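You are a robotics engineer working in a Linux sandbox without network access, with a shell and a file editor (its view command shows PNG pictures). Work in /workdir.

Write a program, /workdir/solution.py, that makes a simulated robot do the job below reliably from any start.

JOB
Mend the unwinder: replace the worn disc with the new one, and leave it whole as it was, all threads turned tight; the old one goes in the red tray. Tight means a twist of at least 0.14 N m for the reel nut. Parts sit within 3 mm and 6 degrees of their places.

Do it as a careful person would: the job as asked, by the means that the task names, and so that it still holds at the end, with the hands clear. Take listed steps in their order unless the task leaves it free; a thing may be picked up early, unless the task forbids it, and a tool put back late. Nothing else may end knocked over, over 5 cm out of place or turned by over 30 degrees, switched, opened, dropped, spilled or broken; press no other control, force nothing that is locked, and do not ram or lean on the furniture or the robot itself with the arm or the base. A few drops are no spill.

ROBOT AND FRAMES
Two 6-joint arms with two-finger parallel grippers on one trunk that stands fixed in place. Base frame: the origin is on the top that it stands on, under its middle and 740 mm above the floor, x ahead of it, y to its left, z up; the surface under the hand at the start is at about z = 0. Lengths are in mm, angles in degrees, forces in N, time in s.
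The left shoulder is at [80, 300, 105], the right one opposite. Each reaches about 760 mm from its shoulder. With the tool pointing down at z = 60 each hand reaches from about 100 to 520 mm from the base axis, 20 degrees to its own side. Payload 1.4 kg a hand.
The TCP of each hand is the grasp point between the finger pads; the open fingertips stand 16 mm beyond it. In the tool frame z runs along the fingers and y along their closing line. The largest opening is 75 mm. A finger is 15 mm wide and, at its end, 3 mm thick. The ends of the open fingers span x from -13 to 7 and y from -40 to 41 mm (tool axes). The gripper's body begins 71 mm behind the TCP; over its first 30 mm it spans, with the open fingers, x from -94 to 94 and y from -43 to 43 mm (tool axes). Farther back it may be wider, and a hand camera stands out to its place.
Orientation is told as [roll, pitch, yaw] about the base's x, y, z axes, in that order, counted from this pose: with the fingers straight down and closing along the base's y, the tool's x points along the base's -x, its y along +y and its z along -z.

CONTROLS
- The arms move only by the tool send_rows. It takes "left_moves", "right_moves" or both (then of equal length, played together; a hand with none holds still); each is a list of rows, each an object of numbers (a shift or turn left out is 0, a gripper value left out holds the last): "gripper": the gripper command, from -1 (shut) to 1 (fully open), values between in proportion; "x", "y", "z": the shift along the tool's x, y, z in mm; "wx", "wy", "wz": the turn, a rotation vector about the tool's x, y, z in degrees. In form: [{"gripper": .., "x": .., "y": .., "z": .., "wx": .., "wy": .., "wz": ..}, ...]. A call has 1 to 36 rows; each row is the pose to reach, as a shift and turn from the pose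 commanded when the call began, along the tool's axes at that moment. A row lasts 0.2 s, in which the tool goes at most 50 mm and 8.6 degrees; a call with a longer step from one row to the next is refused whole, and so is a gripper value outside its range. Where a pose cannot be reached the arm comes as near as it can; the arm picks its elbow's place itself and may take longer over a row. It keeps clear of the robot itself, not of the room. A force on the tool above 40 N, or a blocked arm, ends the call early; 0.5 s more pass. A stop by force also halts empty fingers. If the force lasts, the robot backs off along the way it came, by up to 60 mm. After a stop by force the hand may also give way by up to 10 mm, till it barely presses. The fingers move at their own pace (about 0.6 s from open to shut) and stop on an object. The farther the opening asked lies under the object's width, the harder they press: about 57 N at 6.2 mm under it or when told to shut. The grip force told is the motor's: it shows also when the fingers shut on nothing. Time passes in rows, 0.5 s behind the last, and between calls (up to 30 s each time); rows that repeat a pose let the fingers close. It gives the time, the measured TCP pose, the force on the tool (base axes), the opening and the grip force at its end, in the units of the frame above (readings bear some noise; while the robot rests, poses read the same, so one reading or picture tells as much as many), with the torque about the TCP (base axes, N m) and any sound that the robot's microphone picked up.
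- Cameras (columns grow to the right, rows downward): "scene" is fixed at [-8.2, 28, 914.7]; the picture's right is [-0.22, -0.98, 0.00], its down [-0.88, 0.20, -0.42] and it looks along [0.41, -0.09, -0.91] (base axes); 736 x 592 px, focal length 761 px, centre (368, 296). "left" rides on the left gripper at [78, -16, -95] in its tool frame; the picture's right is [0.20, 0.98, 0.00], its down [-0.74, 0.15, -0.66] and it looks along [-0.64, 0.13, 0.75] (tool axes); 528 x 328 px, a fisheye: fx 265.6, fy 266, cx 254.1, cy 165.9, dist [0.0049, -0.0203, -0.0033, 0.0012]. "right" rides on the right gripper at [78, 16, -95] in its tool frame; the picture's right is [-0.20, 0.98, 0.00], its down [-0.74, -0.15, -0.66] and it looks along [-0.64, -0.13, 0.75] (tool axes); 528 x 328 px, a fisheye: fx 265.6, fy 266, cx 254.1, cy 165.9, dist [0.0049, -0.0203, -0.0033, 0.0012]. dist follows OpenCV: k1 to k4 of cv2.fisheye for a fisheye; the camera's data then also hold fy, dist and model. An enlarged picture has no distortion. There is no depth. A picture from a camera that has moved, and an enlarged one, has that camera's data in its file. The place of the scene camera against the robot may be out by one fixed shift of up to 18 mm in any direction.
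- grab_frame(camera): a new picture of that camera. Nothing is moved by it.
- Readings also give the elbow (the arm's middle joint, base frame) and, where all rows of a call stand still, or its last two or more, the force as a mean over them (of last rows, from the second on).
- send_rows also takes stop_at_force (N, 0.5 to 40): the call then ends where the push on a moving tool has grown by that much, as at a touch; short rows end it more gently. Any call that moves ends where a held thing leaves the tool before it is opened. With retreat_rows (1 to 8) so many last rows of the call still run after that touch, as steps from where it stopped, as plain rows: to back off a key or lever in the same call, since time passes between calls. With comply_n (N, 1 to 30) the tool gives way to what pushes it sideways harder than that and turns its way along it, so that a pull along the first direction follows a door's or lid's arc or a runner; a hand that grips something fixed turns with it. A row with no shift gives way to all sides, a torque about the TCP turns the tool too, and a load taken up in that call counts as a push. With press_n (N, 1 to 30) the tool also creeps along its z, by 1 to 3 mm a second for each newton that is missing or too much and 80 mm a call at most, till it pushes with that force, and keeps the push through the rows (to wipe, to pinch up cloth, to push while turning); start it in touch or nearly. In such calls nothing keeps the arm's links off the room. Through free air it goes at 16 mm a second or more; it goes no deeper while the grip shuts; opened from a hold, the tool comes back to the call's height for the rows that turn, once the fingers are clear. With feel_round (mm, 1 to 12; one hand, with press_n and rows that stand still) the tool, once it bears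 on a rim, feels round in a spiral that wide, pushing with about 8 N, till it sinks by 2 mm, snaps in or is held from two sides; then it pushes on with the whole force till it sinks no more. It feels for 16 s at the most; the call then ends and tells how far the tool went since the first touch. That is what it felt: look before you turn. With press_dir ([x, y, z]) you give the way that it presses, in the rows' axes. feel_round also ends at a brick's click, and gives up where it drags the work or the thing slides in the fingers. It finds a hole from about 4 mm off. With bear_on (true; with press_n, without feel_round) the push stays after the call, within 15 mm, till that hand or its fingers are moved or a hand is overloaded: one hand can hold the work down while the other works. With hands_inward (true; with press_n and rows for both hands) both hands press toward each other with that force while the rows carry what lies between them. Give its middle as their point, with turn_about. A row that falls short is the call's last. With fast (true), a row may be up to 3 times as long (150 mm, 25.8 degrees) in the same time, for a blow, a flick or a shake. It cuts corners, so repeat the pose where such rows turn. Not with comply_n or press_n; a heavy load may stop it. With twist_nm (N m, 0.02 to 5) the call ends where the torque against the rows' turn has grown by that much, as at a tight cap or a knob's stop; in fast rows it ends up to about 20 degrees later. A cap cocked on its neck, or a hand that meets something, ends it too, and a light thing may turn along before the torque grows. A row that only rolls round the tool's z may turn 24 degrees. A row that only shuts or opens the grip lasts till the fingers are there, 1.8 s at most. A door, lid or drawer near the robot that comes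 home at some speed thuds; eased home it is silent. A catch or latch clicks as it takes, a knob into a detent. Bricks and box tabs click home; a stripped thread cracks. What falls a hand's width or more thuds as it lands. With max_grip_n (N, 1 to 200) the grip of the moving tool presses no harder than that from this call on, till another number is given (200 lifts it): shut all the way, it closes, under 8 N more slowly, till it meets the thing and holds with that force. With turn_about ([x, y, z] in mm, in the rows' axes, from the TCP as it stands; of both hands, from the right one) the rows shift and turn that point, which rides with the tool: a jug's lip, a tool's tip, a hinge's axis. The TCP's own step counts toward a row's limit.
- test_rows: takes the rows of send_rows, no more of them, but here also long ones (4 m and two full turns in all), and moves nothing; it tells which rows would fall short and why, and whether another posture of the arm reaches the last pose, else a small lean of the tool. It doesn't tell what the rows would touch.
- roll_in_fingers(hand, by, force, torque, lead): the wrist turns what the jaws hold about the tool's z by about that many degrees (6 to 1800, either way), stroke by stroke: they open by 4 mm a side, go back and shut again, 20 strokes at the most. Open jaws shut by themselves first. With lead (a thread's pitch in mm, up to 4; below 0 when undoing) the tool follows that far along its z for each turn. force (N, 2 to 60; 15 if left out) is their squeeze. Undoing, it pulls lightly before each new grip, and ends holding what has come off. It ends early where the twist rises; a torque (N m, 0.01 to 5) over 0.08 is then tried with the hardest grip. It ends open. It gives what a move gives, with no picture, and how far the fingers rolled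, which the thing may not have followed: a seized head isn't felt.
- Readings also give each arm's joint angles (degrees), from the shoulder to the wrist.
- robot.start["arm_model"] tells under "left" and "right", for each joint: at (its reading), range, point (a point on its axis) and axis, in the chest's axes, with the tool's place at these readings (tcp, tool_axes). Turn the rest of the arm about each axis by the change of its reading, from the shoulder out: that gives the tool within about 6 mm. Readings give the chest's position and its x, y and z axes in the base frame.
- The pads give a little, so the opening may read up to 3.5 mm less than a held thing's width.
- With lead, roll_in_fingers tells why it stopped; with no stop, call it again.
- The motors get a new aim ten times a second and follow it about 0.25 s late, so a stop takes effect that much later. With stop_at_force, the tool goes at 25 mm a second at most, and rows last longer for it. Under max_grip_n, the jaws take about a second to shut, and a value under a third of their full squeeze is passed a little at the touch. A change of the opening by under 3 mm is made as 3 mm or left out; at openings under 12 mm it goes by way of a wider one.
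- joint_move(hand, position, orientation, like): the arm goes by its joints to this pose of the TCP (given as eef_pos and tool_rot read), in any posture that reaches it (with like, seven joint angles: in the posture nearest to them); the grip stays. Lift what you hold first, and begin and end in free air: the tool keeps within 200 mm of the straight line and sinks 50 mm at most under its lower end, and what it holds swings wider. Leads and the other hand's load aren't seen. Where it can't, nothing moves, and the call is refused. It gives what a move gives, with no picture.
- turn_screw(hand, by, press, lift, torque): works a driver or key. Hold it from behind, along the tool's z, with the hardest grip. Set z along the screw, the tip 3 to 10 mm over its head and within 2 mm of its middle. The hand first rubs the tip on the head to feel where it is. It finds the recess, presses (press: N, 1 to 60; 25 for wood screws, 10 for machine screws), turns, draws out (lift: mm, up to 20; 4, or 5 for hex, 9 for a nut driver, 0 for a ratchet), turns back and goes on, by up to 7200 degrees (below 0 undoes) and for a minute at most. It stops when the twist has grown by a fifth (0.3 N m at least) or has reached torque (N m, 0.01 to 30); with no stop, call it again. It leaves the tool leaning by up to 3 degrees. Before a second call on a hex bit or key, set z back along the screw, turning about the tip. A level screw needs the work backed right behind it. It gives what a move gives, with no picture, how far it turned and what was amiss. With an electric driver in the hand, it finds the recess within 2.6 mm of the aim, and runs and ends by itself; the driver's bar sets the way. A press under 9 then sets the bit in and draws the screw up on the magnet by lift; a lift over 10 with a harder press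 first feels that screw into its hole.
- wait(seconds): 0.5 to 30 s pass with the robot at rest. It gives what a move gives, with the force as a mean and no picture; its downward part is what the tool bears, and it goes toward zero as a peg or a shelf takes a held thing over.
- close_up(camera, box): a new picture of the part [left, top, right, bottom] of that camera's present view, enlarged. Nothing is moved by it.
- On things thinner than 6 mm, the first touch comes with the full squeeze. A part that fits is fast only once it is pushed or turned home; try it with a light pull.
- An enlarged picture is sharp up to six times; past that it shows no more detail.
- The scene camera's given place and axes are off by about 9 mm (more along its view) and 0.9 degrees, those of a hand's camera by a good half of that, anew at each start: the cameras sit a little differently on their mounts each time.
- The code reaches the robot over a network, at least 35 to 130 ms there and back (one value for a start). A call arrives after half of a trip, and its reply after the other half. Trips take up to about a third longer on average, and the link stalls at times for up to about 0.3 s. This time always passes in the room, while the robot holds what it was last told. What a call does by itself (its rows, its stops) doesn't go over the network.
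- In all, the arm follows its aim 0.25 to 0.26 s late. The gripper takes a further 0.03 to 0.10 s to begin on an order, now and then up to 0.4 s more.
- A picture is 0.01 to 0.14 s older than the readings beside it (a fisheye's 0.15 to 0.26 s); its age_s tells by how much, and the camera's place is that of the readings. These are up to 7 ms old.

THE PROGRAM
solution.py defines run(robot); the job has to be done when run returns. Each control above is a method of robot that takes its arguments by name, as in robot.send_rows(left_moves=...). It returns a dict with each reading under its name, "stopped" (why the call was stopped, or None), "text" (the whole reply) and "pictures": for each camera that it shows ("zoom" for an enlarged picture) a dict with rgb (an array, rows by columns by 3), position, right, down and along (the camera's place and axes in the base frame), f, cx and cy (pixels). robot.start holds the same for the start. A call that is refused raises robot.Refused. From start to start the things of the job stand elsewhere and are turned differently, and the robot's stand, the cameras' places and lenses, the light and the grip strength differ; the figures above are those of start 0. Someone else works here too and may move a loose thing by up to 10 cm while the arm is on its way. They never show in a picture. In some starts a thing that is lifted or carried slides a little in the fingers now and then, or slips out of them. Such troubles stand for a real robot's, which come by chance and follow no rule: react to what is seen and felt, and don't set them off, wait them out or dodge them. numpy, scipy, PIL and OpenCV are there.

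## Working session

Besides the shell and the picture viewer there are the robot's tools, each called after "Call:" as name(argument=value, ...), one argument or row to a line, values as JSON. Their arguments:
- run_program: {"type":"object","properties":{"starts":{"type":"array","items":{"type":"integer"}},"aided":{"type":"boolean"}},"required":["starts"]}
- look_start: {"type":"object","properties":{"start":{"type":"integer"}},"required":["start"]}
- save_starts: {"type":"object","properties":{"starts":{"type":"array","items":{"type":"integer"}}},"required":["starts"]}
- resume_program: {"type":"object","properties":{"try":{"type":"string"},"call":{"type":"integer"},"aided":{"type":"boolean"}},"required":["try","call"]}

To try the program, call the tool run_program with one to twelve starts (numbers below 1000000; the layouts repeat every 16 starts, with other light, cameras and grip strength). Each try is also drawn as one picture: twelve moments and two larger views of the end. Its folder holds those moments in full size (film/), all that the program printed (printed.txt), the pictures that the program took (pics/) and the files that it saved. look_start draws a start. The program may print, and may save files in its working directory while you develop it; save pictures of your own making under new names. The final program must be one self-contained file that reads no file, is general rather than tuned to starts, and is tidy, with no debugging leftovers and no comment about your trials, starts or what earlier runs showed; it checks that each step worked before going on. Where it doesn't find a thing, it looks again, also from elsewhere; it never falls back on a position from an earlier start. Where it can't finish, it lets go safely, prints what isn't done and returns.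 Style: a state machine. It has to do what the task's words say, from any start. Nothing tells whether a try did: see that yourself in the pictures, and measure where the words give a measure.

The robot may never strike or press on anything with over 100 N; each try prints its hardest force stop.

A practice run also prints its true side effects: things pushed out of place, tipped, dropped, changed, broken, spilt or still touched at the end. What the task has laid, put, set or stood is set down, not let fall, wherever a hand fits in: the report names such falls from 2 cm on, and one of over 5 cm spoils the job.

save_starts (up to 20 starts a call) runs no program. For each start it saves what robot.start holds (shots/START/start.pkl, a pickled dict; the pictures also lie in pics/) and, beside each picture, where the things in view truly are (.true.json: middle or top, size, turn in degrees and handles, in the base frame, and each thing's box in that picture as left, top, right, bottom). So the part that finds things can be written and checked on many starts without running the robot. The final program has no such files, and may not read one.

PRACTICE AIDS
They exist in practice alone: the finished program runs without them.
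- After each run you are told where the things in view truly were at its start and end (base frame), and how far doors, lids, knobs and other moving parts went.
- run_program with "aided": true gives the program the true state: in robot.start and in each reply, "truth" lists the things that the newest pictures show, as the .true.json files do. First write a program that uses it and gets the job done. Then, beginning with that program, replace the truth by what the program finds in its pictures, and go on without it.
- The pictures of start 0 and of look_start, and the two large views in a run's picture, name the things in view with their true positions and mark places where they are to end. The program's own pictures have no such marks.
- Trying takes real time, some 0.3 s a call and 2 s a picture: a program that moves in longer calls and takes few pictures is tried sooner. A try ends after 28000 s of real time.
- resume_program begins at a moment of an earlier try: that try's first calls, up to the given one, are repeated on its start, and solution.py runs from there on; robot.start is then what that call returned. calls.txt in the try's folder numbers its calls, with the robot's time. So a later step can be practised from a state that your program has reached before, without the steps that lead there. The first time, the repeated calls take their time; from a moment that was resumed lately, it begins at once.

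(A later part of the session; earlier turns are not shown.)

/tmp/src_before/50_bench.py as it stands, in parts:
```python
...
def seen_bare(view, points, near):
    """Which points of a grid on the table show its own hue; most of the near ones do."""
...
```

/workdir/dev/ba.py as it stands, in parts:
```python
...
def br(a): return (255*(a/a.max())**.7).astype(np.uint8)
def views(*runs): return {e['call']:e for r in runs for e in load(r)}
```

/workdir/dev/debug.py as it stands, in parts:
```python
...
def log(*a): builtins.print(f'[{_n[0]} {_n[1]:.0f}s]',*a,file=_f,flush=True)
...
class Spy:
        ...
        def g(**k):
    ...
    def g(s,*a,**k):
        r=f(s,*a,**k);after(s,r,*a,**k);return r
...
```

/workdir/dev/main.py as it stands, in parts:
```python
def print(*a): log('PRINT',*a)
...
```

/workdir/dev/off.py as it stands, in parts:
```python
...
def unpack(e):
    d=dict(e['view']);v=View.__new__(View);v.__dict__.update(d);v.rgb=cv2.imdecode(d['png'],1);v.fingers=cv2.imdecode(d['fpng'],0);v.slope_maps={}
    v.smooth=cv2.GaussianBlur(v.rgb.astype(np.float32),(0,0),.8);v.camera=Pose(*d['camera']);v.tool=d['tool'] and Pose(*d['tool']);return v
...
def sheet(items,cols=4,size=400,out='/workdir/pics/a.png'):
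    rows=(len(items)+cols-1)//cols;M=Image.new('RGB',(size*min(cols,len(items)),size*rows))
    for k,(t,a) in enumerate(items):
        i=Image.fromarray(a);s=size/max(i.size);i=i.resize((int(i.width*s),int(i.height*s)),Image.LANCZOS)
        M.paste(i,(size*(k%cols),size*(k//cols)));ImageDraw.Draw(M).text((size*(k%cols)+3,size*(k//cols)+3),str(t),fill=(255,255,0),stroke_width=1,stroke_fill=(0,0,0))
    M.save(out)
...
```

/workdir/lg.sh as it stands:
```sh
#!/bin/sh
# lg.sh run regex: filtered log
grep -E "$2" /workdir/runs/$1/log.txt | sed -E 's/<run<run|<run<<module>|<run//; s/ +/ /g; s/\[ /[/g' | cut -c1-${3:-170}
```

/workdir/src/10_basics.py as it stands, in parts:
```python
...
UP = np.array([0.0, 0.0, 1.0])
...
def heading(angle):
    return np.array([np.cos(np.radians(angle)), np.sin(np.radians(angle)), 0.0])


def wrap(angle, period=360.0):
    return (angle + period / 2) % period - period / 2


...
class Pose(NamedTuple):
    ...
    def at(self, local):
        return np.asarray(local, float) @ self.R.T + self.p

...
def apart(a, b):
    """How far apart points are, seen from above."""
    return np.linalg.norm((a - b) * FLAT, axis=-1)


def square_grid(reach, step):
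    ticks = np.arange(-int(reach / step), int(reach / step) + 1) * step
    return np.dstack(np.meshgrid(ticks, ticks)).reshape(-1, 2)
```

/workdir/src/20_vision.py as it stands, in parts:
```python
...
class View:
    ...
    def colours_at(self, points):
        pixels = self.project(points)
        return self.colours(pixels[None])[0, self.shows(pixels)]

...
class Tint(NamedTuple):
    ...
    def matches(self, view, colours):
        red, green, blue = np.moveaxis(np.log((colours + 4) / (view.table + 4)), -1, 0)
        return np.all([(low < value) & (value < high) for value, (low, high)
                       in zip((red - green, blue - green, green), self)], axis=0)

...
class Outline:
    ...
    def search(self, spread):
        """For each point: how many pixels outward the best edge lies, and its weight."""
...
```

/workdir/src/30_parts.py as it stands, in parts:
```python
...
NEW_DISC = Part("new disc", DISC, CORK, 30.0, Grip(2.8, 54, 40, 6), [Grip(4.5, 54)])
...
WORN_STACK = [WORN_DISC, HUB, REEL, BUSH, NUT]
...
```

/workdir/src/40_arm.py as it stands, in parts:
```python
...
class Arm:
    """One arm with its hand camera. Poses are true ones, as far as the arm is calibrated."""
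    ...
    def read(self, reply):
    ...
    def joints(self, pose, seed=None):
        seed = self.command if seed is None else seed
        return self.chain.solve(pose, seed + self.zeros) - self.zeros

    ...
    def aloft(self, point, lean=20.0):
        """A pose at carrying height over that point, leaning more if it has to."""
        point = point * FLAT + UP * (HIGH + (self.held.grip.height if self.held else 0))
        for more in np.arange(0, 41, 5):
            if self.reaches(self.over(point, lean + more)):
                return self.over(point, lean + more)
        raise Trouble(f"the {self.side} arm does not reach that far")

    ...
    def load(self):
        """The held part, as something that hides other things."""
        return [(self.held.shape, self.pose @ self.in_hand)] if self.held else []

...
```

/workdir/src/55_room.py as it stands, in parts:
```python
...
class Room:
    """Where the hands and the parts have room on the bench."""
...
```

```bash
cd /workdir && awk '/STATE fit centring/{p=1} /STATE fit reel nut/{p=0} p' runs/018_start17/log.txt | grep -E 'HOLD|ease<seat|PRINT|sight_spindle' | sed -E 's/dq \[[^]]*\] //; s/ +/ /g; s/\[ /[/g; s/ease<seat<fit p \[[-0-9.]+ [-0-9.]+ /z [/; s/\] \[[^]]*\] F/] F/; s/Mz.*//' | (head -22; echo ...; tail -9); ./lg.sh 018_start17 ONSP
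```

```text
[566 876s] HOLD True centring bush [1. -0.5 13.2] lean 20.2 roll -0.3
[572 883s] HOLD True centring bush [0.9 -0.4 13.3] lean 20.3 roll -0.3
[574 883s] see sight_spindle<thread<fit q=0.78 n=310 at [290.7 96.6 -0.2] off [1.9 -1. 0.3] [-0.1 0. -0. ]
[580 905s] l z [120.3] miss [-0.6 0.1 -0.7] F [-0.2 0.5 -1. ] 
[581 908s] l z [117.7] miss [-0.8 0.1 10.6] F [-1.6 2.6 6.1] 
[583 916s] l z [117.9] miss [-0.6 0.4 10.8] F [-2. 2. 6.] 
[585 925s] l z [117.8] miss [-0.6 0.5 10.7] F [-0.4 2.3 6.6] 
[587 934s] l z [117.6] miss [-0.8 0.6 10.5] F [-2.8 1.1 5. ] 
[587 934s] PRINT Trouble: the centring bush does not go down the spindle.
[595 943s] HOLD True centring bush [1. -0.5 13.3] lean 19.9 roll -0.3
[597 943s] see sight_spindle<thread<fit q=0.78 n=307 at [292. 96.9 -0.4] off [0.3 1. -0.2] [-0. 0.1 -0. ]
[601 958s] l z [119.7] miss [-0.9 0.7 -0.6] F [-1. 1.1 -0.3] 
[602 960s] l z [118.1] miss [-1.1 0.9 11.2] F [-2.2 2.1 5.6] 
[604 970s] l z [118. ] miss [-1. 1. 11.1] F [-3.3 2.3 3. ] 
[606 979s] l z [117.8] miss [-1. 0.9 10.9] F [-3.5 1.8 4.3] 
[608 988s] l z [117.8] miss [-1.1 0.9 10.9] F [-2.5 2.5 5.6] 
[608 988s] PRINT Trouble: the centring bush does not go down the spindle.
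[616 997s] HOLD True centring bush [1.1 -0.6 13.2] lean 19.4 roll -0.4
[618 997s] see sight_spindle<thread<fit q=0.79 n=308 at [291.9 96.9 -0.3] off [-0.8 0.8 0.1] [0. -0. 0.]
[622 1011s] l z [121.6] miss [-0.9 0.1 0.6] F [-1. 1.1 -1.2] 
[623 1014s] l z [117.9] miss [-1.2 0.9 11. ] F [-0.3 -0.2 4.8] 
[625 1023s] l z [117.8] miss [-1.1 0.8 10.9] F [-1.3 -0.5 5.4] 
...
[732 1288s] l z [118. ] miss [-1. 0.6 11.3] F [-1.9 1.7 4.4] 
[734 1297s] l z [117.7] miss [-1.3 0. 11. ] F [-2.8 2.8 4.3] 
[736 1306s] l z [117.8] miss [-1.2 0.2 11.1] F [-1.8 2.7 4.7] 
[736 1306s] PRINT Trouble: the centring bush does not go down the spindle.
[745 1316s] HOLD True centring bush [1. -0.5 13. ] lean 17.0 roll -0.6
[747 1316s] see sight_spindle<thread<fit q=0.76 n=307 at [291.4 96.2 -0.3] off [-1.3 -0.8 0. ] [-0. -0. -0.]
[751 1331s] l z [119.6] miss [-0.1 0.8 -0.9] F [-0.9 1.4 -1.4] 
[752 1334s] l z [112.6] miss [-0.5 0.7 5.8] F [-0.1 -0.2 2.5] 
[755 1337s] l z [138.4] miss [1.5 -1.7 1.8] F [-0.2 -0.6 0.3] 
[470 690s] ONSP new disc 30.203192225635018
[506 750s] ONSP reel hub 39.61199189835498
[551 850s] ONSP reel 47.80864854549271
[759 1341s] ONSP centring bush 83.82163362270049
[801 1413s] ONSP reel nut 110.16244013836811
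```

```bash
cd /workdir && for r in runs/015*; do echo $r $(grep -E 'STATE|feel_round' $r/log.txt | awk '/STATE/{s=$4" "$5" "$6} /feel_round/{c[s]++} END{for(k in c) printf "%s:%d; ",k,c[k]}'); done; for r in 16 17 19 23 26 27 30; do echo == $r;  awk '/STATE fit reel real/{p=1} /STATE fit centring/{p=0} p' runs/018_start$r/log.txt | grep -E 'sight_spindle' | head -1 | cut -c1-150; done; sed -n 1,30p dev/pic.py; cat dev/ba.py | head -30
```

```text
runs/015_start10
runs/015_start12
runs/015_start14
runs/015_start3 fit new disc:3; fit centring bush:3; fit reel real:2;
runs/015_start5
runs/015_start7
== 16
[590 805s]   see sight_spindle<thread<fit q=0.67 n=79 at [373.7  35.7   0.9] off [1.2 2.  0.5] [-0.1 -0.1  0.1]
== 17
[530 787s]   see sight_spindle<thread<fit q=0.80 n=44 at [288.8  97.6  -0.5] off [-3.8  0.3 -1. ] [-0. -0.  0.]
== 19
[586 834s]   see sight_spindle<thread<fit q=0.92 n=165 at [ 288.2 -124.9   -0.2] off [-0.  -0.4 -0.7] [ 0.2 -0.2 -0.1]
== 23
[598 842s]   see sight_spindle<thread<fit q=0.80 n=152 at [388.2 -71.8  -0.6] off [ 1.3 -1.4 -1.4] [ 0.1  0.1 -0.2]
== 26
[604 826s]   see sight_spindle<thread<fit q=0.80 n=73 at [327.6   2.5   0.2] off [-0.6 -0.1 -0.3] [-0.   0.1 -0. ]
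== 27
[596 833s]   see sight_spindle<thread<fit q=0.83 n=87 at [188.4 -96.3  -0.3] off [ 0.   1.  -1.5] [-0.   0.2  0.1]
== 30
[527 759s]   see sight_spindle<thread<fit q=0.80 n=71 at [167.4   4.4   0.5] off [ 1.  -0.4 -0.1] [0. 0. 0.]
"""pic.py size cols run:calls ...  (call 'last' = last view; suffix r = raw)"""
exec(open('/workdir/dev/ba.py').read())
it=[]
for a in sys.argv[3:]:
    r,cs=a.split(':');L=load(r)
    for c in cs.split(','):
        raw=c.endswith('r');c=c.rstrip('r');e=L[int(c)] if c[0]=='-' else [e for e in L if e['call']==int(c)][0]
        v=unpack(e);im=br(v.rgb)
        if not raw:
            for f in e['fits']: dots(im,f['uv'],f['ok'])
        it.append((f"{r[-8:]} {e['call']} {e['tag'][:30]}",im))
sheet(it,int(sys.argv[2]),int(sys.argv[1]))
exec(open('/workdir/dev/off.py').read().split("if __name__")[0])
def bundle(obs,D,free,iters=6,tilt=20):
    """obs: list of [view,pose,build]; refines D[free] with the poses marginalised"""
    for it in range(iters):
        A=np.eye(len(free))*.05;b=np.zeros(len(free));qs=[]
        for o in obs:
            V,_,bl=o[:3];m=bl(D);tl=o[3] if len(o)>3 else tilt;s=refine(V,m,o[1],20,tl,spreads=(3,2,1.5));P=o[1]=s.pose
            O=Outline(V,m,P);e,w0=O.search(3.5 if it<2 else 1.5);w=w0/(1+(e/(3. if it<2 else .8))**2)**2
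            g=O.pull();J=np.c_[g,np.radians(np.cross(O.points-P.p,g))];eye=P.local(V.camera.p);Xl=P.local(O.points);Jd=[]
            for k in free:
                ps=[x.samples(eye)[0] for x in bl({**D,k:D[k]+.001}).edges];X2=np.concatenate(ps);I2=np.repeat(np.arange(len(ps)),[len(p) for p in ps])
                j=(np.linalg.norm(Xl[:,None]-X2[None],axis=2)+1e3*(O.edge[:,None]!=I2[None])).argmin(1)
                Jd.append(np.clip(np.sum(((X2[j]-Xl)@P.R.T)*g,1)/.001,-50,50))
            Jd=np.array(Jd).T;Hi=np.linalg.inv(J.T@(J*w[:,None])+np.eye(6)*1e-3);B=Jd.T@(J*w[:,None])
            A+=Jd.T@(Jd*w[:,None])-B@Hi@B.T;b+=Jd.T@(w*e)-B@Hi@J.T@(w*e);qs.append(s.quality)
        x=np.linalg.solve(A,b)
        for k,v in zip(free,x): D[k]+=v
    sd=np.sqrt(np.diag(np.linalg.inv(A)))*.3
    print({k:f'{D[k]:.2f}~{s:.2f}' for k,s in zip(free,sd)},'q',np.round(qs,2))
def br(a): return (255*(a/a.max())**.7).astype(np.uint8)
def views(*runs): return {e['call']:e for r in runs for e in load(r)}
```

```bash
cd /workdir && ./lg.sh 018_start17 'STATE fit|see sight<lift|see look_on_spindle' 60 | awk '{print $1,$3,$4,$5,$6}' | uniq -w 12 | sed -n 1,16p | tr '\n' ';'; python3 dev/pic.py 500 3 018_start17:506r,597r,530
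```

```text
[432 STATE fit new disc;[442 see sight<lift<pick_up q=0.96 n=146;[470 see look_on_spindle<find_missing<seat q=0.94 n=10;[470 STATE fit reel hub;[480 see sight<lift<pick_up q=0.94 n=182;[506 see look_on_spindle<find_missing<seat q=0.92 n=12;[506 STATE fit reel real;[516 see sight<lift<pick_up q=0.84 n=276;[551 see look_on_spindle<find_missing<seat q=0.89 n=25;[551 STATE fit centring bush;[561 see sight<lift<pick_up q=0.98 n=130;[591 STATE fit centring bush;[612 STATE fit centring bush;[633 STATE fit centring bush;[654 STATE fit centring bush;[675 STATE fit centring bush;
```

View /workdir/pics/a.png

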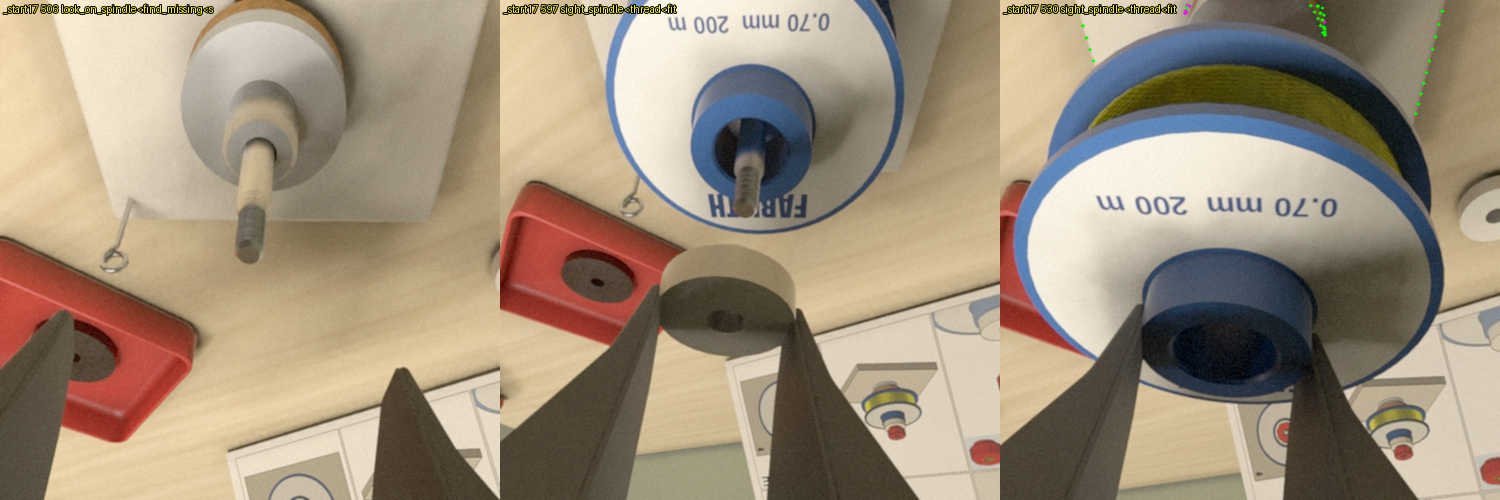

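```bash
cd /workdir && ./lg.sh 018_start26 '^\[(98[0-9]|99[0-7]) .*(see|NUT)' 150;  ./lg.sh 018_start21 'EXAM|see examine|FOUND new' 150 | head -8; ./lg.sh 018_start21 'PRINT' 150;  ./lg.sh 018_start27 '^\[(6[56][0-9]|67[0-9]) .*(see|EXAM|TRUE)' 150 | head -8; ./lg.sh 018_start30 '^\[(5[7-9][0-9]|60[0-9]) .*(see|EXAM|TRUE|HOLD|THREAD)' 150; grep -h -A14 'def sight_unwinder' /tmp/src_before/*.py; python3 dev/pic.py 400 4 018_start26:997 018_start21:468 018_start27:661 018_start30:609
```

```text
[990 1320s] see sight_spindle<measure<release q=0.78 n=437 at [328. 1.7 0.5] off [0.4 0.2 -0.1] [0.1 0.4 -0.1]
[991 1320s] see sight<sight_on_spindle<measure q=0.76 n=136 at [327.6 2.2 102.8] off [-0.1 -0.1 -0.2] [-0. 0. -0.]
[991 1320s] NUT 102.29 15 70
[996 1324s] see sight<visit_unwinder<inspect q=0.75 n=443 at [328.3 2. 0.2] off [0.4 0.2 -0.3] [0.1 0. -0.3]
[997 1324s] see sight<sight_on_spindle<inspect q=0.80 n=79 at [332. -0.6 96.8] off [4.1 -3.2 -5.7] [0.3 0.4 -0. ]
[997 1324s] PRINT Trouble: the reel nut is not to be seen on the spindle.
[134 162s] FOUND new disc [345.1 71.8 0. ] 0
[468 630s] EXAM l new disc [345.1 71.8] -> None
[477 638s] see examine<find_missing<fit q=0.20 n=116 at [282.4 15.2 5.9] off [-63.2 -54.2 -2.8] [-29.5 -5.5 3.8]
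[477 638s] EXAM l new disc [345.1 71.8] -> None
[481 645s] EXAM l new disc [330. 110.] -> None
[485 648s] EXAM l new disc [330. 0.] -> None
[488 651s] EXAM l new disc [440. 110.] -> None
[491 654s] EXAM l new disc [440. 0.] -> None
[468 630s] PRINT Trouble: the new disc is not where it was.
[607 812s] PRINT Trouble: the left arm was stopped: stopped in row 6 (left hand): the arm was blocked (forearm on something outside); the commanded po
[747 989s] PRINT Trouble: the left arm was stopped: stopped in row 6 (left hand): the arm was blocked; the commanded pose is now the measured one.
[888 1166s] PRINT Trouble: the left arm was stopped: stopped in row 6 (left hand): the arm was blocked; the commanded pose is now the measured one.
[1031 1341s] PRINT Trouble: the left arm was stopped: stopped in row 6 (left hand): the arm was blocked; the commanded pose is now the measured one.
[1176 1528s] PRINT Trouble: the left arm was stopped: stopped in row 6 (left hand): the arm was blocked; the commanded pose is now the measured one.
[1315 1703s] PRINT Trouble: the left arm was stopped: stopped in row 6 (left hand): the arm was blocked; the commanded pose is now the measured one.
[1456 1889s] PRINT Trouble: the left arm was stopped: stopped in row 6 (left hand): the arm was blocked (forearm on something outside); the commanded 
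[1602 2078s] PRINT Trouble: the left arm was stopped: stopped in row 6 (left hand): the arm was blocked; the commanded pose is now the measured one.
[1747 2264s] PRINT Trouble: the left arm was stopped: stopped in row 6 (left hand): the arm was blocked; the commanded pose is now the measured one.
[1754 2272s] PRINT Not done: fit the new disc; fit the reel hub; fit the reel; fit the centring bush; fit the reel nut; tighten the reel nut; inspect.
[652 943s] see look_on_spindle<find_missing<seat q=0.94 n=115 at [188.4 -97.1 83.6] off [-0.9 -0.7 1.2] [0.1 0. 0. ]
[652 943s] see look_on_spindle<find_missing<seat q=0.94 n=115 at [188.4 -97.1 83.6] off [-0.9 -0.7 -6.3] [0.1 0. 0. ]
[652 943s] see look_on_spindle<find_missing<seat q=0.94 n=115 at [188.4 -97.1 83.6] off [-0.9 -0.7 -13.8] [0.1 0. 0. ]
[652 943s] see look_on_spindle<find_missing<seat q=0.34 n=130 at [186.6 -99.4 98.1] off [-2.6 -3. -6.8] [0.5 -0. 0. ]
[652 943s] see look_on_spindle<find_missing<seat q=0.24 n=130 at [182.3 -100.8 110.4] off [-6.8 -4.5 -2. ] [0.7 0.2 0. ]
[652 943s] see look_on_spindle<find_missing<seat q=0.23 n=130 at [191.3 -103.8 116.7] off [2.5 -7.5 -3.1] [0.9 1.4 0. ]
[656 948s] see examine<pick_up<fetch q=0.88 n=136 at [225.5 -476.1 -2.9] off [0.3 -0.8 -10.9] [-1. 1.3 -0.3]
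[656 948s] EXAM r reel nut [225.5 -475.1] -> (array([225.8, -475.9, 9.1]), 2, 38)
[584 930s] see check_hold<thread<fit q=0.82 n=238 at [164.3 14.2 144.4] off [-0.7 2.7 0.4] [10.9 2.9 -0.3]
[584 930s] HOLD True reel [2.2 -2.1 36.4] lean 43.1 roll -2.2
[585 932s] THREAD False
[590 938s] see check_hold<set_down<put_aside q=0.77 n=239 at [298.2 96.3 34.1] off [0. 0. 0.1] [-0. -0.1 -0. ]
[590 938s] HOLD True reel [2.3 -2.1 36.4] lean 43.1 roll -2.3
[598 951s] see sight<set_down<put_aside q=0.84 n=222 at [304.1 92.3 -2. ] off [0.7 0.5 0.2] [1. 1. 0.]
[604 956s] see examine<pick_up<fetch q=0.99 n=293 at [304.3 93.6 -2.6] off [0.2 1.1 -10.6] [0.5 0.1 0. ]
[604 956s] EXAM l reel [304.1 92.3] -> (array([304.3, 93.4, 22.4]), 0, -84)
[604 956s] TRUE string reel [307.0, 83.0, 22.0] [104.0, 104.0, 44.0] yaw -54.0 tilt 0 [0.0, 44.0]
[609 966s] see sight<lift<pick_up q=0.08 n=276 at [303.5 95.4 -1.2] off [-1.4 2.1 1.5] [-0.7 -1.5 -0. ]
[609 966s] PRINT Trouble: the reel is not to be seen from close by.
    def sight_unwinder(self, arm):
        pose = self.sight(arm, unwinder(self.stack), arm.station, 5, 0.6)
        if pose is None:
            raise Trouble("the unwinder is not where it was seen")
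        arm.station = pose

    def sight_on_spindle(self, arm, part, height):
        below = unwinder([other for other in self.stack if other is not part])
        guess = arm.station @ upright(UP * height)
        pose = self.sight(arm, part.shape, guess, 8, 2, [(below, arm.station)])
        if pose is None or apart(pose.p, guess.p) > 4:
            raise Trouble(f"the {part.name} is not to be seen on the spindle")
        return pose

    def check_hold(self, arm):
```

View /workdir/pics/a.png

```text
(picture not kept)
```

```bash
cd /workdir && cat > dev/moved.py <<'EOF'
"""moved.py RUNPREFIX: when did things that should stay put move"""
exec(open('/workdir/dev/ba.py').read())
for run in sorted(glob.glob('runs/'+sys.argv[1]+'*')):
    last={}
    for e in load(run):
        for n,t in (e['truth'] or {}).items():
            if re.search('leaflet|tray|board|base|towel|shirt',n):
                c=np.r_[t['centre'],t.get('yaw') or 0]
                if n in last and np.abs(wrap(c-last[n][1])).max()>1.5: print(run[5:],n,last[n][0],'->',e['call'],c-last[n][1],e['tag'][:40])
                last[n]=e['call'],c
EOF
python3 dev/moved.py 018; ./lg.sh 018_start21 '^\[(60[0-9]|74[3-9]) .*(EXAM|travel|ease)' 130;  python3 - <<'EOF'
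exec(open('/workdir/dev/ba.py').read())
for run in sorted(glob.glob('runs/018*')):
    L=load(run)
    for side,foot in (('left',[60,300,0]),('right',[60,-300,0])):
        S=[unpack(e) for e in L if e['side']==side and e['tag'].startswith('survey')][:3]
        reach=apart(Room.POINTS,np.array(foot));bare=np.median(np.concatenate([v.colours_at(Room.POINTS[seen_bare(v,Room.POINTS,reach<330)&(reach<400)]) for v in S]),0)
        P=[230,0,0]+square_grid(150,10)@np.diag([1,2,0])[:2]
        f=lambda c:np.log(c/bare)@np.array([[1,0,0],[-1,-1,1],[0,1,0]])
        print(run[-2:],side[0],'used',f(S[0].table),'mid60',f(np.median(S[0].colours_at(P),0)),'pix60',f(np.median(S[0].smooth[:150].reshape(-1,3),0)))
EOF
```

```text
018_start19 unwinder leaflet 468 -> 474 [ 5.  4.  0. -2.] check_hold<set_down<put_aside
018_start21 red tray 455 -> 462 [ 3. -3.  0.  0.] sight<set_down<discard
018_start30 red tray 421 -> 428 [ 4. -2.  0.  0.] sight<set_down<discard
[600 803s] r travel<use<overlook p [238.1 -405.2 157.2] miss [-6.4 1.4 -0.8] [-0.6 0.3 -0.3] dq [0.1 -1.2 1.5 0. 0.7 0.2] F [-2.2 
[601 806s] l travel<overlook<examine p [217.8 208.4 158.2] miss [4.2 -1.5 0.2] [-0.4 -0.2 -0.1] dq [-0.4 0.6 -0.6 -0.4 -0.3 -0.5] 
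[603 807s] EXAM l new disc [0. 220.] -> None
[604 809s] l travel<overlook<examine p [343.9 423.6 157.8] miss [-5.7 -1.5 -0.4] [-0.1 0.3 0.4] dq [-0.2 -1.1 1.5 -0.1 0.1 0.2] F 
[606 810s] EXAM l new disc [440. 440.] -> None
[609 815s] l travel<let_go<recover p [212.5 412.5 157.6] miss [0.1 -0. 0.1] [0. -0. 0.] dq [0. 0. -0. 0. 0. 0.] F [-2.2 -0.7 -1.2]
[743 983s] EXAM l new disc [0. 220.] -> None
[744 986s] l travel<overlook<examine p [345.2 423.5 159.2] miss [-4.4 -1.6 1. ] [-0.1 0.2 0.4] dq [-0.1 -0.8 0.9 0.2 -0. 0.3] F [-
[746 987s] EXAM l new disc [440. 440.] -> None
16 l used [-0.   -0.01 -0.12] mid60 [ 0.08  0.04 -0.03] pix60 [ 0.01  0.02 -0.04]
16 r used [ 0.01 -0.01 -0.05] mid60 [ 0.05 -0.02 -0.14] pix60 [ 0.05 -0.02 -0.14]
17 l used [ 0.   -0.01 -0.08] mid60 [-0.    0.01 -0.03] pix60 [-0.01  0.02 -0.03]
17 r used [-0.    0.   -0.12] mid60 [ 0.01  0.01 -0.16] pix60 [ 0.01 -0.01 -0.18]
19 l used [-0.01  0.04 -0.38] mid60 [-0.01  0.02 -0.03] pix60 [-0.   -0.   -0.04]
19 r used [ 0.05 -0.02 -0.18] mid60 [ 0.01  0.   -0.16] pix60 [ 0.01  0.03 -0.12]
21 l used [-0.72  0.1  -0.56] mid60 [-0.01  0.03  0.02] pix60 [-0.01  0.03 -0.1 ]
21 r used [ 0.19  0.02 -0.35] mid60 [ 0.01 -0.01 -0.12] pix60 [-0.01  0.01 -0.06]
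23 l used [ 0.01 -0.01 -0.3 ] mid60 [-0.02  0.02  0.08] pix60 [ 0.02  0.   -0.06]
23 r used [ 0.   -0.    0.06] mid60 [ 0.   -0.02 -0.18] pix60 [ 0.   -0.01 -0.1 ]
26 l used [0.   0.   0.03] mid60 [-0.    0.02  0.12] pix60 [-0.   0.   0.1]
26 r used [ 0.02  0.01 -0.11] mid60 [-0.01  0.02 -0.06] pix60 [ 0.01  0.02 -0.12]
27 l used [-0.03  0.03 -0.42] mid60 [0.   0.02 0.11] pix60 [-0.01  0.02 -0.08]
27 r used [ 0.05 -0.03 -0.23] mid60 [-0.01 -0.01 -0.15] pix60 [-0.    0.04 -0.11]
30 l used [ 0.    0.   -0.23] mid60 [ 0.1   0.   -0.13] pix60 [-0.    0.01 -0.13]
30 r used [ 0.   -0.01 -0.01] mid60 [ 0.1   0.01 -0.25] pix60 [ 0.15  0.03 -0.33]
```

```bash
cd /workdir && ls runs/018_start21/film | tr '\n' ' '; sed -n '607,608p' runs/018_start21/calls.txt | cut -c1-300; python3 - <<'EOF'
exec(open('/workdir/dev/ba.py').read())
s=pickle.load(open('shots/5/start.pkl','rb'));A=Arm(None,'left',s['arm_model']['left'],s)
def elbow(q):
    p,R=np.zeros(3),np.eye(3);c=A.chain;pts=[]
    for point,skew,a in zip(c.points,c.skews,np.radians(q-c.home)):
        pts.append(R@point+p);R=R@(np.eye(3)+np.sin(a)*skew+(1-np.cos(a))*skew@skew);p=pts[-1]-R@point
    return np.array(pts)[2:5].round()
for r,b in((175,36),(190,36),(210,30),(210,45),(175,-70)): print(r,b,elbow(A.joints(A.aloft(A.foot+r*heading(b),0),A.chain.home)).tolist())
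EOF
./lg.sh 018_start19 '^\[(46[0-9]|47[0-4]) .*(travel|CHOSE|HOLD|THREAD|STATE)' 110; ./lg.sh 018_start21 '^\[(45[2-9]|46[0-2]) .*(travel|ease|grip|CHOSE|HOLD|see)' 250 | sed -E 's/dq \[[^]]*\] //; s/\] \[[^]]*\] F/] F/'
```

```text
00_0s.png 01_68s.png 02_114s.png 03_206s.png 04_417s.png 05_572s.png 06_788s.png 07_973s.png 08_1327s.png 09_1812s.png 10_2010s.png 11_2272s.png 607 812.5 s send_rows
608 813.8 s wait
175 36 [[37.0, 284.0, 364.0], [240.0, 431.0, 398.0], [272.0, 454.0, 324.0]]
190 36 [[49.0, 292.0, 367.0], [252.0, 439.0, 398.0], [284.0, 463.0, 324.0]]
210 30 [[66.0, 303.0, 369.0], [283.0, 429.0, 398.0], [317.0, 448.0, 324.0]]
210 45 [[65.0, 305.0, 369.0], [242.0, 482.0, 398.0], [270.0, 510.0, 324.0]]
175 -70 [[51.0, 326.0, 364.0], [136.0, 91.0, 398.0], [150.0, 54.0, 324.0]]
[461 621s] HOLD True new disc [0.1 -0.3 3.4] lean 40.6 roll -0.1
[463 625s] l travel<rise<lift p [304.7 178.9 158.6] miss [5.4 -2.9 -2.2] [-1.1 -1.8 0.2] dq [-0.1 -0.7 1.5 -2.
[464 625s] CHOSE spindle_yaw<threading_ya l yaw 0 lean 41 w 54 cost 0 at [297.7 -126.8 32.8]
[465 629s] l travel<thread<fit p [290.1 -114.6 150.7] miss [-3.4 4.9 -8.8] [2.6 1.7 0.1] dq [-0. 1.3 -1.2 3.3 
[468 631s] HOLD True new disc [0.2 -1. 3.4] lean 33.2 roll -0.5
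[469 632s] l travel<rise<thread p [298.9 -132.1 166. ] miss [3.4 -9.1 5.4] [-3.3 -1.4 -0.2] dq [-0. -1.8 2.7 -
[469 632s] THREAD False
[470 632s] CHOSE set_down<put_aside<fit l yaw 0 lean 33 w 55 cost 0 at [479. 319.8 3.4]
[471 638s] l travel<set_down<put_aside p [468.9 318.5 52. ] miss [-3.8 -1.1 3.5] [0.3 1.4 -0.3] dq [0.3 -0.1 -
[474 640s] HOLD True new disc [0.2 -1.4 3.6] lean 23.9 roll -1.0
[452 609s] r travel<set_down<discard p [282.3 -407. 49.1] miss [-6.8 3.2 0.1] F [-1.1 -0.5 0.7] Mz 0.07 w 52.5 55.2
[455 611s] see check_hold<set_down<discard q=1.00 n=107 at [296.7 -414.4 38.2] off [0. -0.1 -0. ] [-0.1 0.1 0. ]
[455 611s] HOLD True worn disc [-0. -1.1 0.9] lean 39.9 roll -0.6
[456 613s] r ease<set_down<discard p [286.1 -409.5 25.8] miss [-3. 0.7 -1.3] F [0.8 -0.5 0.2] Mz 0.02 w 52.5 56.2
[457 616s] r ease<set_down<discard p [294.1 -413.4 21.1] miss [5.1 -3.2 6. ] F [0.3 0. 0.7] Mz 0.03 w 52.5 55.9
[458 617s] r travel<let_go<set_down p [294.2 -414.4 21.2] miss [0.1 -1. 0.1] F [0.4 0.5 0.3] Mz -0.03 w 52.5 56.1
[459 618s] r grip<let_go<set_down p [294.3 -414.5 21.4] miss [0.2 -1.1 0.3] F [0.9 -0.1 -0.6] Mz 0.01 w 70.5 0.1
[460 621s] r ease<set_down<discard p [296.6 -414.4 53.9] miss [2.5 -1. 2.8] F [0.1 -0.4 0.3] Mz 0.01 w 70.5 0.0
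[462 622s] see sight<set_down<discard q=0.90 n=147 at [302. -419.2 4.8] off [-0.4 -1.2 -1.5] [-0.1 1.8 -0. ]
```

View /workdir/runs/018_start21/film.png

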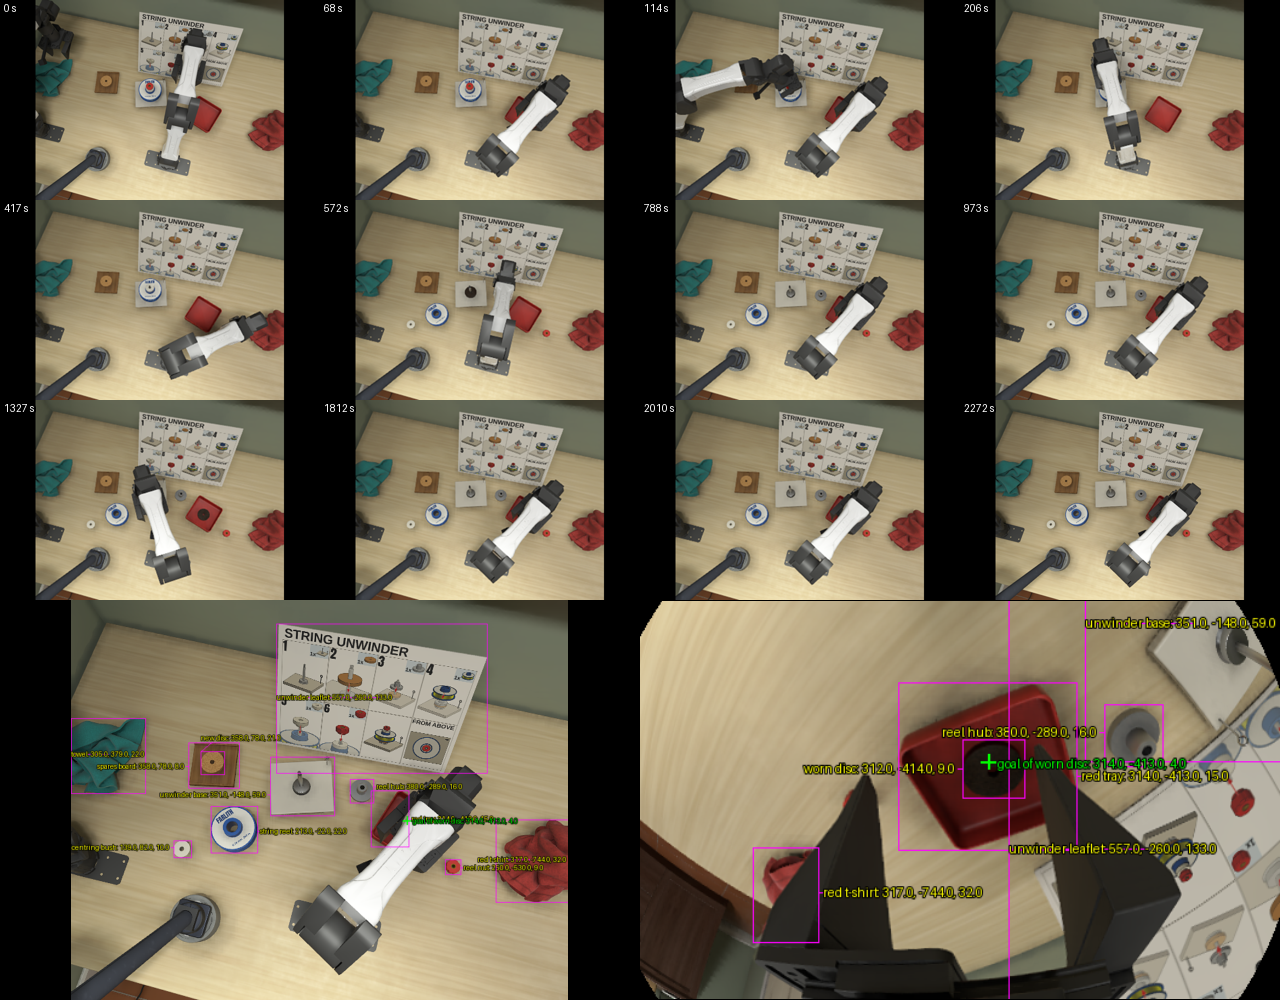

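```bash
cd /workdir && ./lg.sh 018_start21 '^\[(611|612|749|890|1033|1178) .*(travel|ease)' 200;  ./lg.sh 018_start21 'travel<overlook' 60 | head -40 | awk '{printf "%s %s %s; ",$3,$6,$7}'; python3 - <<'EOF'
exec(open('/workdir/dev/ba.py').read())
L=load('018_start21')
it=[(f"{e['call']} {e['side']}",br(unpack(e).rgb)) for e in L if e['side']=='scene'][:1]
it+=[('film',np.array(Image.open('runs/018_start21/film/00_0s.png').convert('RGB')))]
sheet(it,2,620)
EOF
```

```text
[611 817s] l ease<recover p [216.5 413.8 158.1] miss [3.9 1.3 0.1] [0.1 -0.6 -0.2] dq [0.1 0.4 -0.4 -0.5 -0.3 -0.1] F [-0.7 -1.3 -0.2] Mz 0.05 w 75.0 0.1
[612 818s] l travel<rise<recover p [221.9 416.1 160.5] miss [3. -0.7 2.5] [-1. 0.3 -0.7] dq [0.1 1.3 -1.4 0.9 -0.8 -0.4] F [-0.5 1.5 1.6] Mz -0.03 w 75.0 0.1
[890 1167s] l travel<let_go<recover p [243.2 415.8 156.6] miss [0.1 -0. -0. ] [-0. -0. 0.] dq [0. 0. -0. -0. 0. 0.] F [-2. -1.9 -1.7] Mz 0.01 w 75.0 0.0
[1033 1343s] l travel<let_go<recover p [245.9 415.6 156.1] miss [0.1 -0. -0. ] [-0. -0. 0.] dq [0. 0. -0. -0. 0. 0.] F [-2.4 -0.5 -2.1] Mz 0.0 w 75.0 0.0
[1178 1530s] l travel<let_go<recover p [240.6 415.3 157.7] miss [0. 0. 0.] [-0. 0. -0.] dq [0. 0. -0. 0. -0. 0.] F [-2.4 -1.5 -1.4] Mz 0.01 w 75.0 0.0
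r [265. -397.5; l [308.2 101.8; l [314.4 96.; l [300.3 129.3; l [294.9 38.2; l [351.1 128.; l [344.7 29.8; l [197.1 139.9; l [196.3 43.; l [294.3 229.3; l [342.6 229.; r [293.3 -133.3; l [223.5 217.8; r [348.6 -128.; l [347.7 125.8; l [348.6 23.2; r [195.8 -136.2; l [144.7 137.6; l [133.8 45.8; l [343.7 227.2; l [293.7 325.2; r [348.9 -124.7; l [350.8 327.2; l [219.8 212.; l [238.8 333.4; r [287.6 -231.8; r [143.2 -136.5; r [352.8 -229.; r [223.1 -218.6; l [350.2 327.9; l [142.9 137.; l [241.9 316.4; l [134.3 43.1; r [351.3 -225.1; l [288. 419.; r [217.7 -210.5; l [217.8 208.4; l [343.9 423.6; l [309.1 98.2; l [299.8 128.5; 
```

View /workdir/pics/a.png

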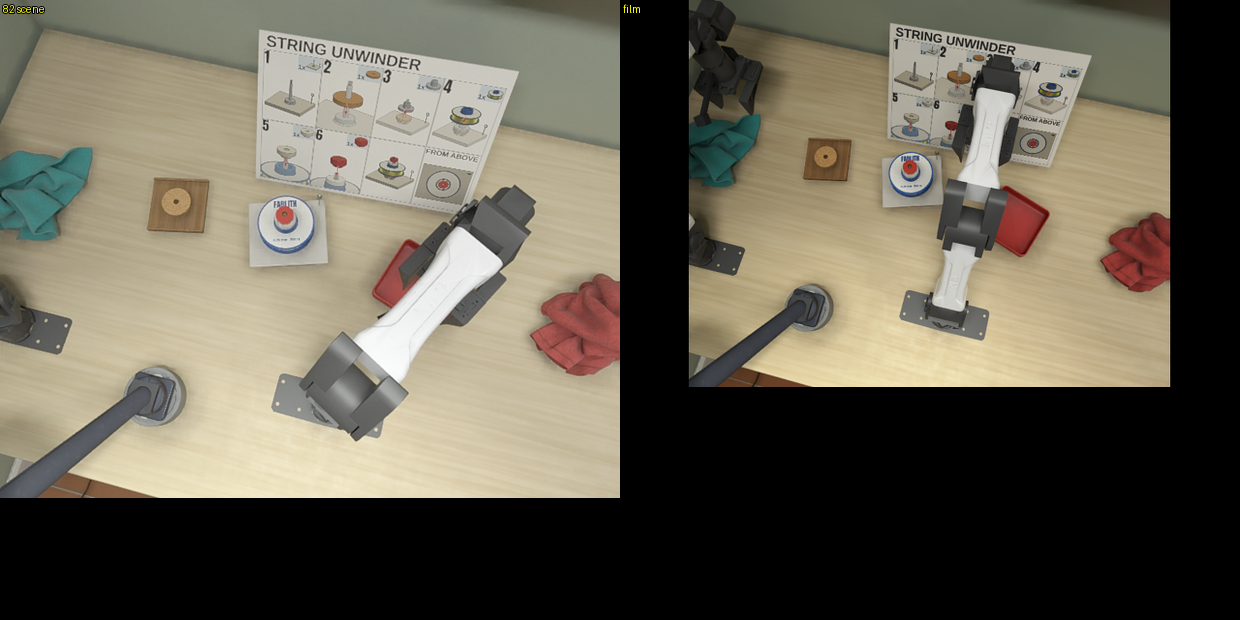

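```bash
cd /workdir && cat > dev/t9.py <<'EOF'
exec(open('/workdir/dev/ba.py').read())
vec=lambda s:np.array(s.split(),float)
np.set_printoptions(precision=1)
for run in sorted(glob.glob('runs/'+sys.argv[1]+'*')):
    V=views(run);txt=open(run+'/log.txt').read();out=[]
    for m in re.finditer(r'STATE fit (.*?) real(.*?)(?=STATE)',txt,re.S):
        b=m.group(2);c=re.findall(r'\[(\d+) \d+s\] +see sight_spindle<thread',b)
        if not c or any(o[0]==m.group(1) for o in out): continue
        f=V[int(c[-1])]['fits'];d=Pose(*f[-1]['pose']).p-Pose(*f[0]['pose']).p
        ms=np.array([vec(x) for x in re.findall(r'ease<(?:seat|thread)<fit p \[.*?\] miss \[(.*?)\]',b)])
        if len(ms)>1: out.append((m.group(1),d[:2],ms[:-1].mean(0)[:2]))
    print(run[-2:],' | '.join(f"{n[-4:]} c{d} m{x}" for n,d,x in out).replace('  ',' '))
EOF
python3 dev/t9.py 018; cat > dev/t10.py <<'EOF'
exec(open('/workdir/dev/ba.py').read())
st={}
for run in sorted(glob.glob('runs/'+sys.argv[1]+'*')):
    L=load(run);txt=open(run+'/log.txt').read();V={e['call']:e for e in L};tb={}
    for side,foot in (('left',[60,300,0]),('right',[60,-300,0])):
        S=[unpack(e) for e in L if e['side']==side and e['tag'].startswith('survey')][:3]
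        reach=apart(Room.POINTS,np.array(foot));tb[side]=np.median(np.concatenate([v.colours_at(Room.POINTS[seen_bare(v,Room.POINTS,reach<330)&(reach<400)]) for v in S]),0)
    for c,k,n in re.findall(r'\[(\d+) \d+s\] (EXAM|ONSP) (?:[lr] )?([a-z ]+) (?:\[.*-> \(|\d)',txt):
        part=[p for p in WORN_STACK+[NEW_DISC] if p.name==n][0];e=V[int(c)];v=unpack(e);v.table=tb[e['side']]
        P=Pose(*max(e['fits'],key=lambda f:(f['q']-.4)*len(f['uv'])**.5)['pose']);g=part.other_grips[0]
        spots=[g.width/2*s*heading(a)+g.height*UP for s in(.6,.85) for a in range(0,360,15)];col=v.colours_at(P.at(spots))
        l=np.log((col+4)/(v.table+4));st.setdefault((n,k),[]).append([*np.median(l@np.array([[1,0,0],[-1,-1,1],[0,1,0]]),0),part.tint.matches(v,col).mean()])
for k,v in st.items(): print(k,len(v),'min',np.min(v,0),'max',np.max(v,0))
EOF
python3 dev/t10.py 018
```

```text
16 disc c[-0. 0.] m[-0.5 0.6] | hub c[-0.5 0.3] m[-0.2 -0.1] | reel c[0. 0.] m[0.1 0.3] | bush c[-1.2 0. ] m[-0.1 0.3] | nut c[-1.1 0.1] m[ 0.6 -1.1]
17 disc c[ 0. -0.] m[-1.  0.5] | hub c[-0.3 0. ] m[-0.6 -0. ] | reel c[0. 0.] m[-0.  0.2] | bush c[ 1. -0.7] m[-0.5 0.1] | nut c[0.7 0. ] m[ 0.1 -0.2]
19 disc c[-0.2 0.3] m[-1.  0.9] | hub c[-0.2 0. ] m[-1.6 -0.8] | reel c[0. 0.] m[1. 1.3] | bush c[ 0.6 -0.3] m[-0.1 0. ] | nut c[0.6 0.1] m[0.5 0.2]
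21 
23 disc c[ 0. -0.] m[-1.3 1.2] | hub c[-0.2 0. ] m[0. 0.3] | reel c[0. 0.] m[-0.1 -0.9] | bush c[0. 1.2] m[-0.6 0.6] | nut c[0. 0.1] m[0.3 0.6]
26 disc c[0. 0.] m[-0.1 0.3] | hub c[-0.2 0.1] m[-0.5 0.4] | reel c[0. 0.] m[ 0.3 -0.3] | bush c[-0.2 0.1] m[-0.2 0.2] | nut c[-0.2 0. ] m[-0.1 -0.8]
27 disc c[ 0. -0.] m[-1.5 1.1] | hub c[0. 0.] m[-0.4 1. ] | reel c[0. 0.] m[-0.4 -0.6] | bush c[-0.2 1.2] m[-0.6 -0.3] | nut c[0.5 1.1] m[-0.3 0.5]
30 disc c[ 0. -0.] m[-0.9 1.9] | hub c[-0.1 0.3] m[-0.3 1.1] | reel c[0. 0.] m[ 0.7 -2.6] | bush c[ 0.1 -0.1] m[-0.  0.7] | nut c[-0.1 0.1] m[ 0. -0.1]
('new disc', 'EXAM') 8 min [ 0.16 -0.27 -0.7   1.  ] max [ 0.19 -0.22 -0.01  1.  ]
('new disc', 'ONSP') 7 min [ 0.16 -0.25 -0.48  0.88] max [ 0.18 -0.21  0.07  0.92]
('reel hub', 'EXAM') 7 min [-0.1   0.17 -0.73  0.88] max [-0.06  0.23 -0.18  1.  ]
('reel hub', 'ONSP') 7 min [-0.11  0.19 -0.53  0.98] max [-0.08  0.26 -0.15  1.  ]
('reel', 'EXAM') 9 min [-0.72  0.73 -1.18  0.96] max [-0.49  0.82 -0.63  1.  ]
('reel', 'ONSP') 8 min [-0.74  0.74 -1.17  0.88] max [-0.6   0.81 -0.6   0.92]
('centring bush', 'EXAM') 7 min [-0.09  0.11 -0.3   1.  ] max [-0.05  0.18  0.35  1.  ]
('centring bush', 'ONSP') 7 min [-0.09  0.14 -0.25  1.  ] max [-0.07  0.18  0.31  1.  ]
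('reel nut', 'EXAM') 10 min [ 0.81  0.01 -1.46  0.92] max [ 1.19  0.18 -0.72  1.  ]
('reel nut', 'ONSP') 8 min [ 1.13  0.   -1.72  0.88] max [ 1.21  0.07 -1.    0.94]
('worn disc', 'EXAM') 6 min [ 0.11 -0.01 -1.63  1.  ] max [ 0.12  0.03 -1.34  1.  ]
```

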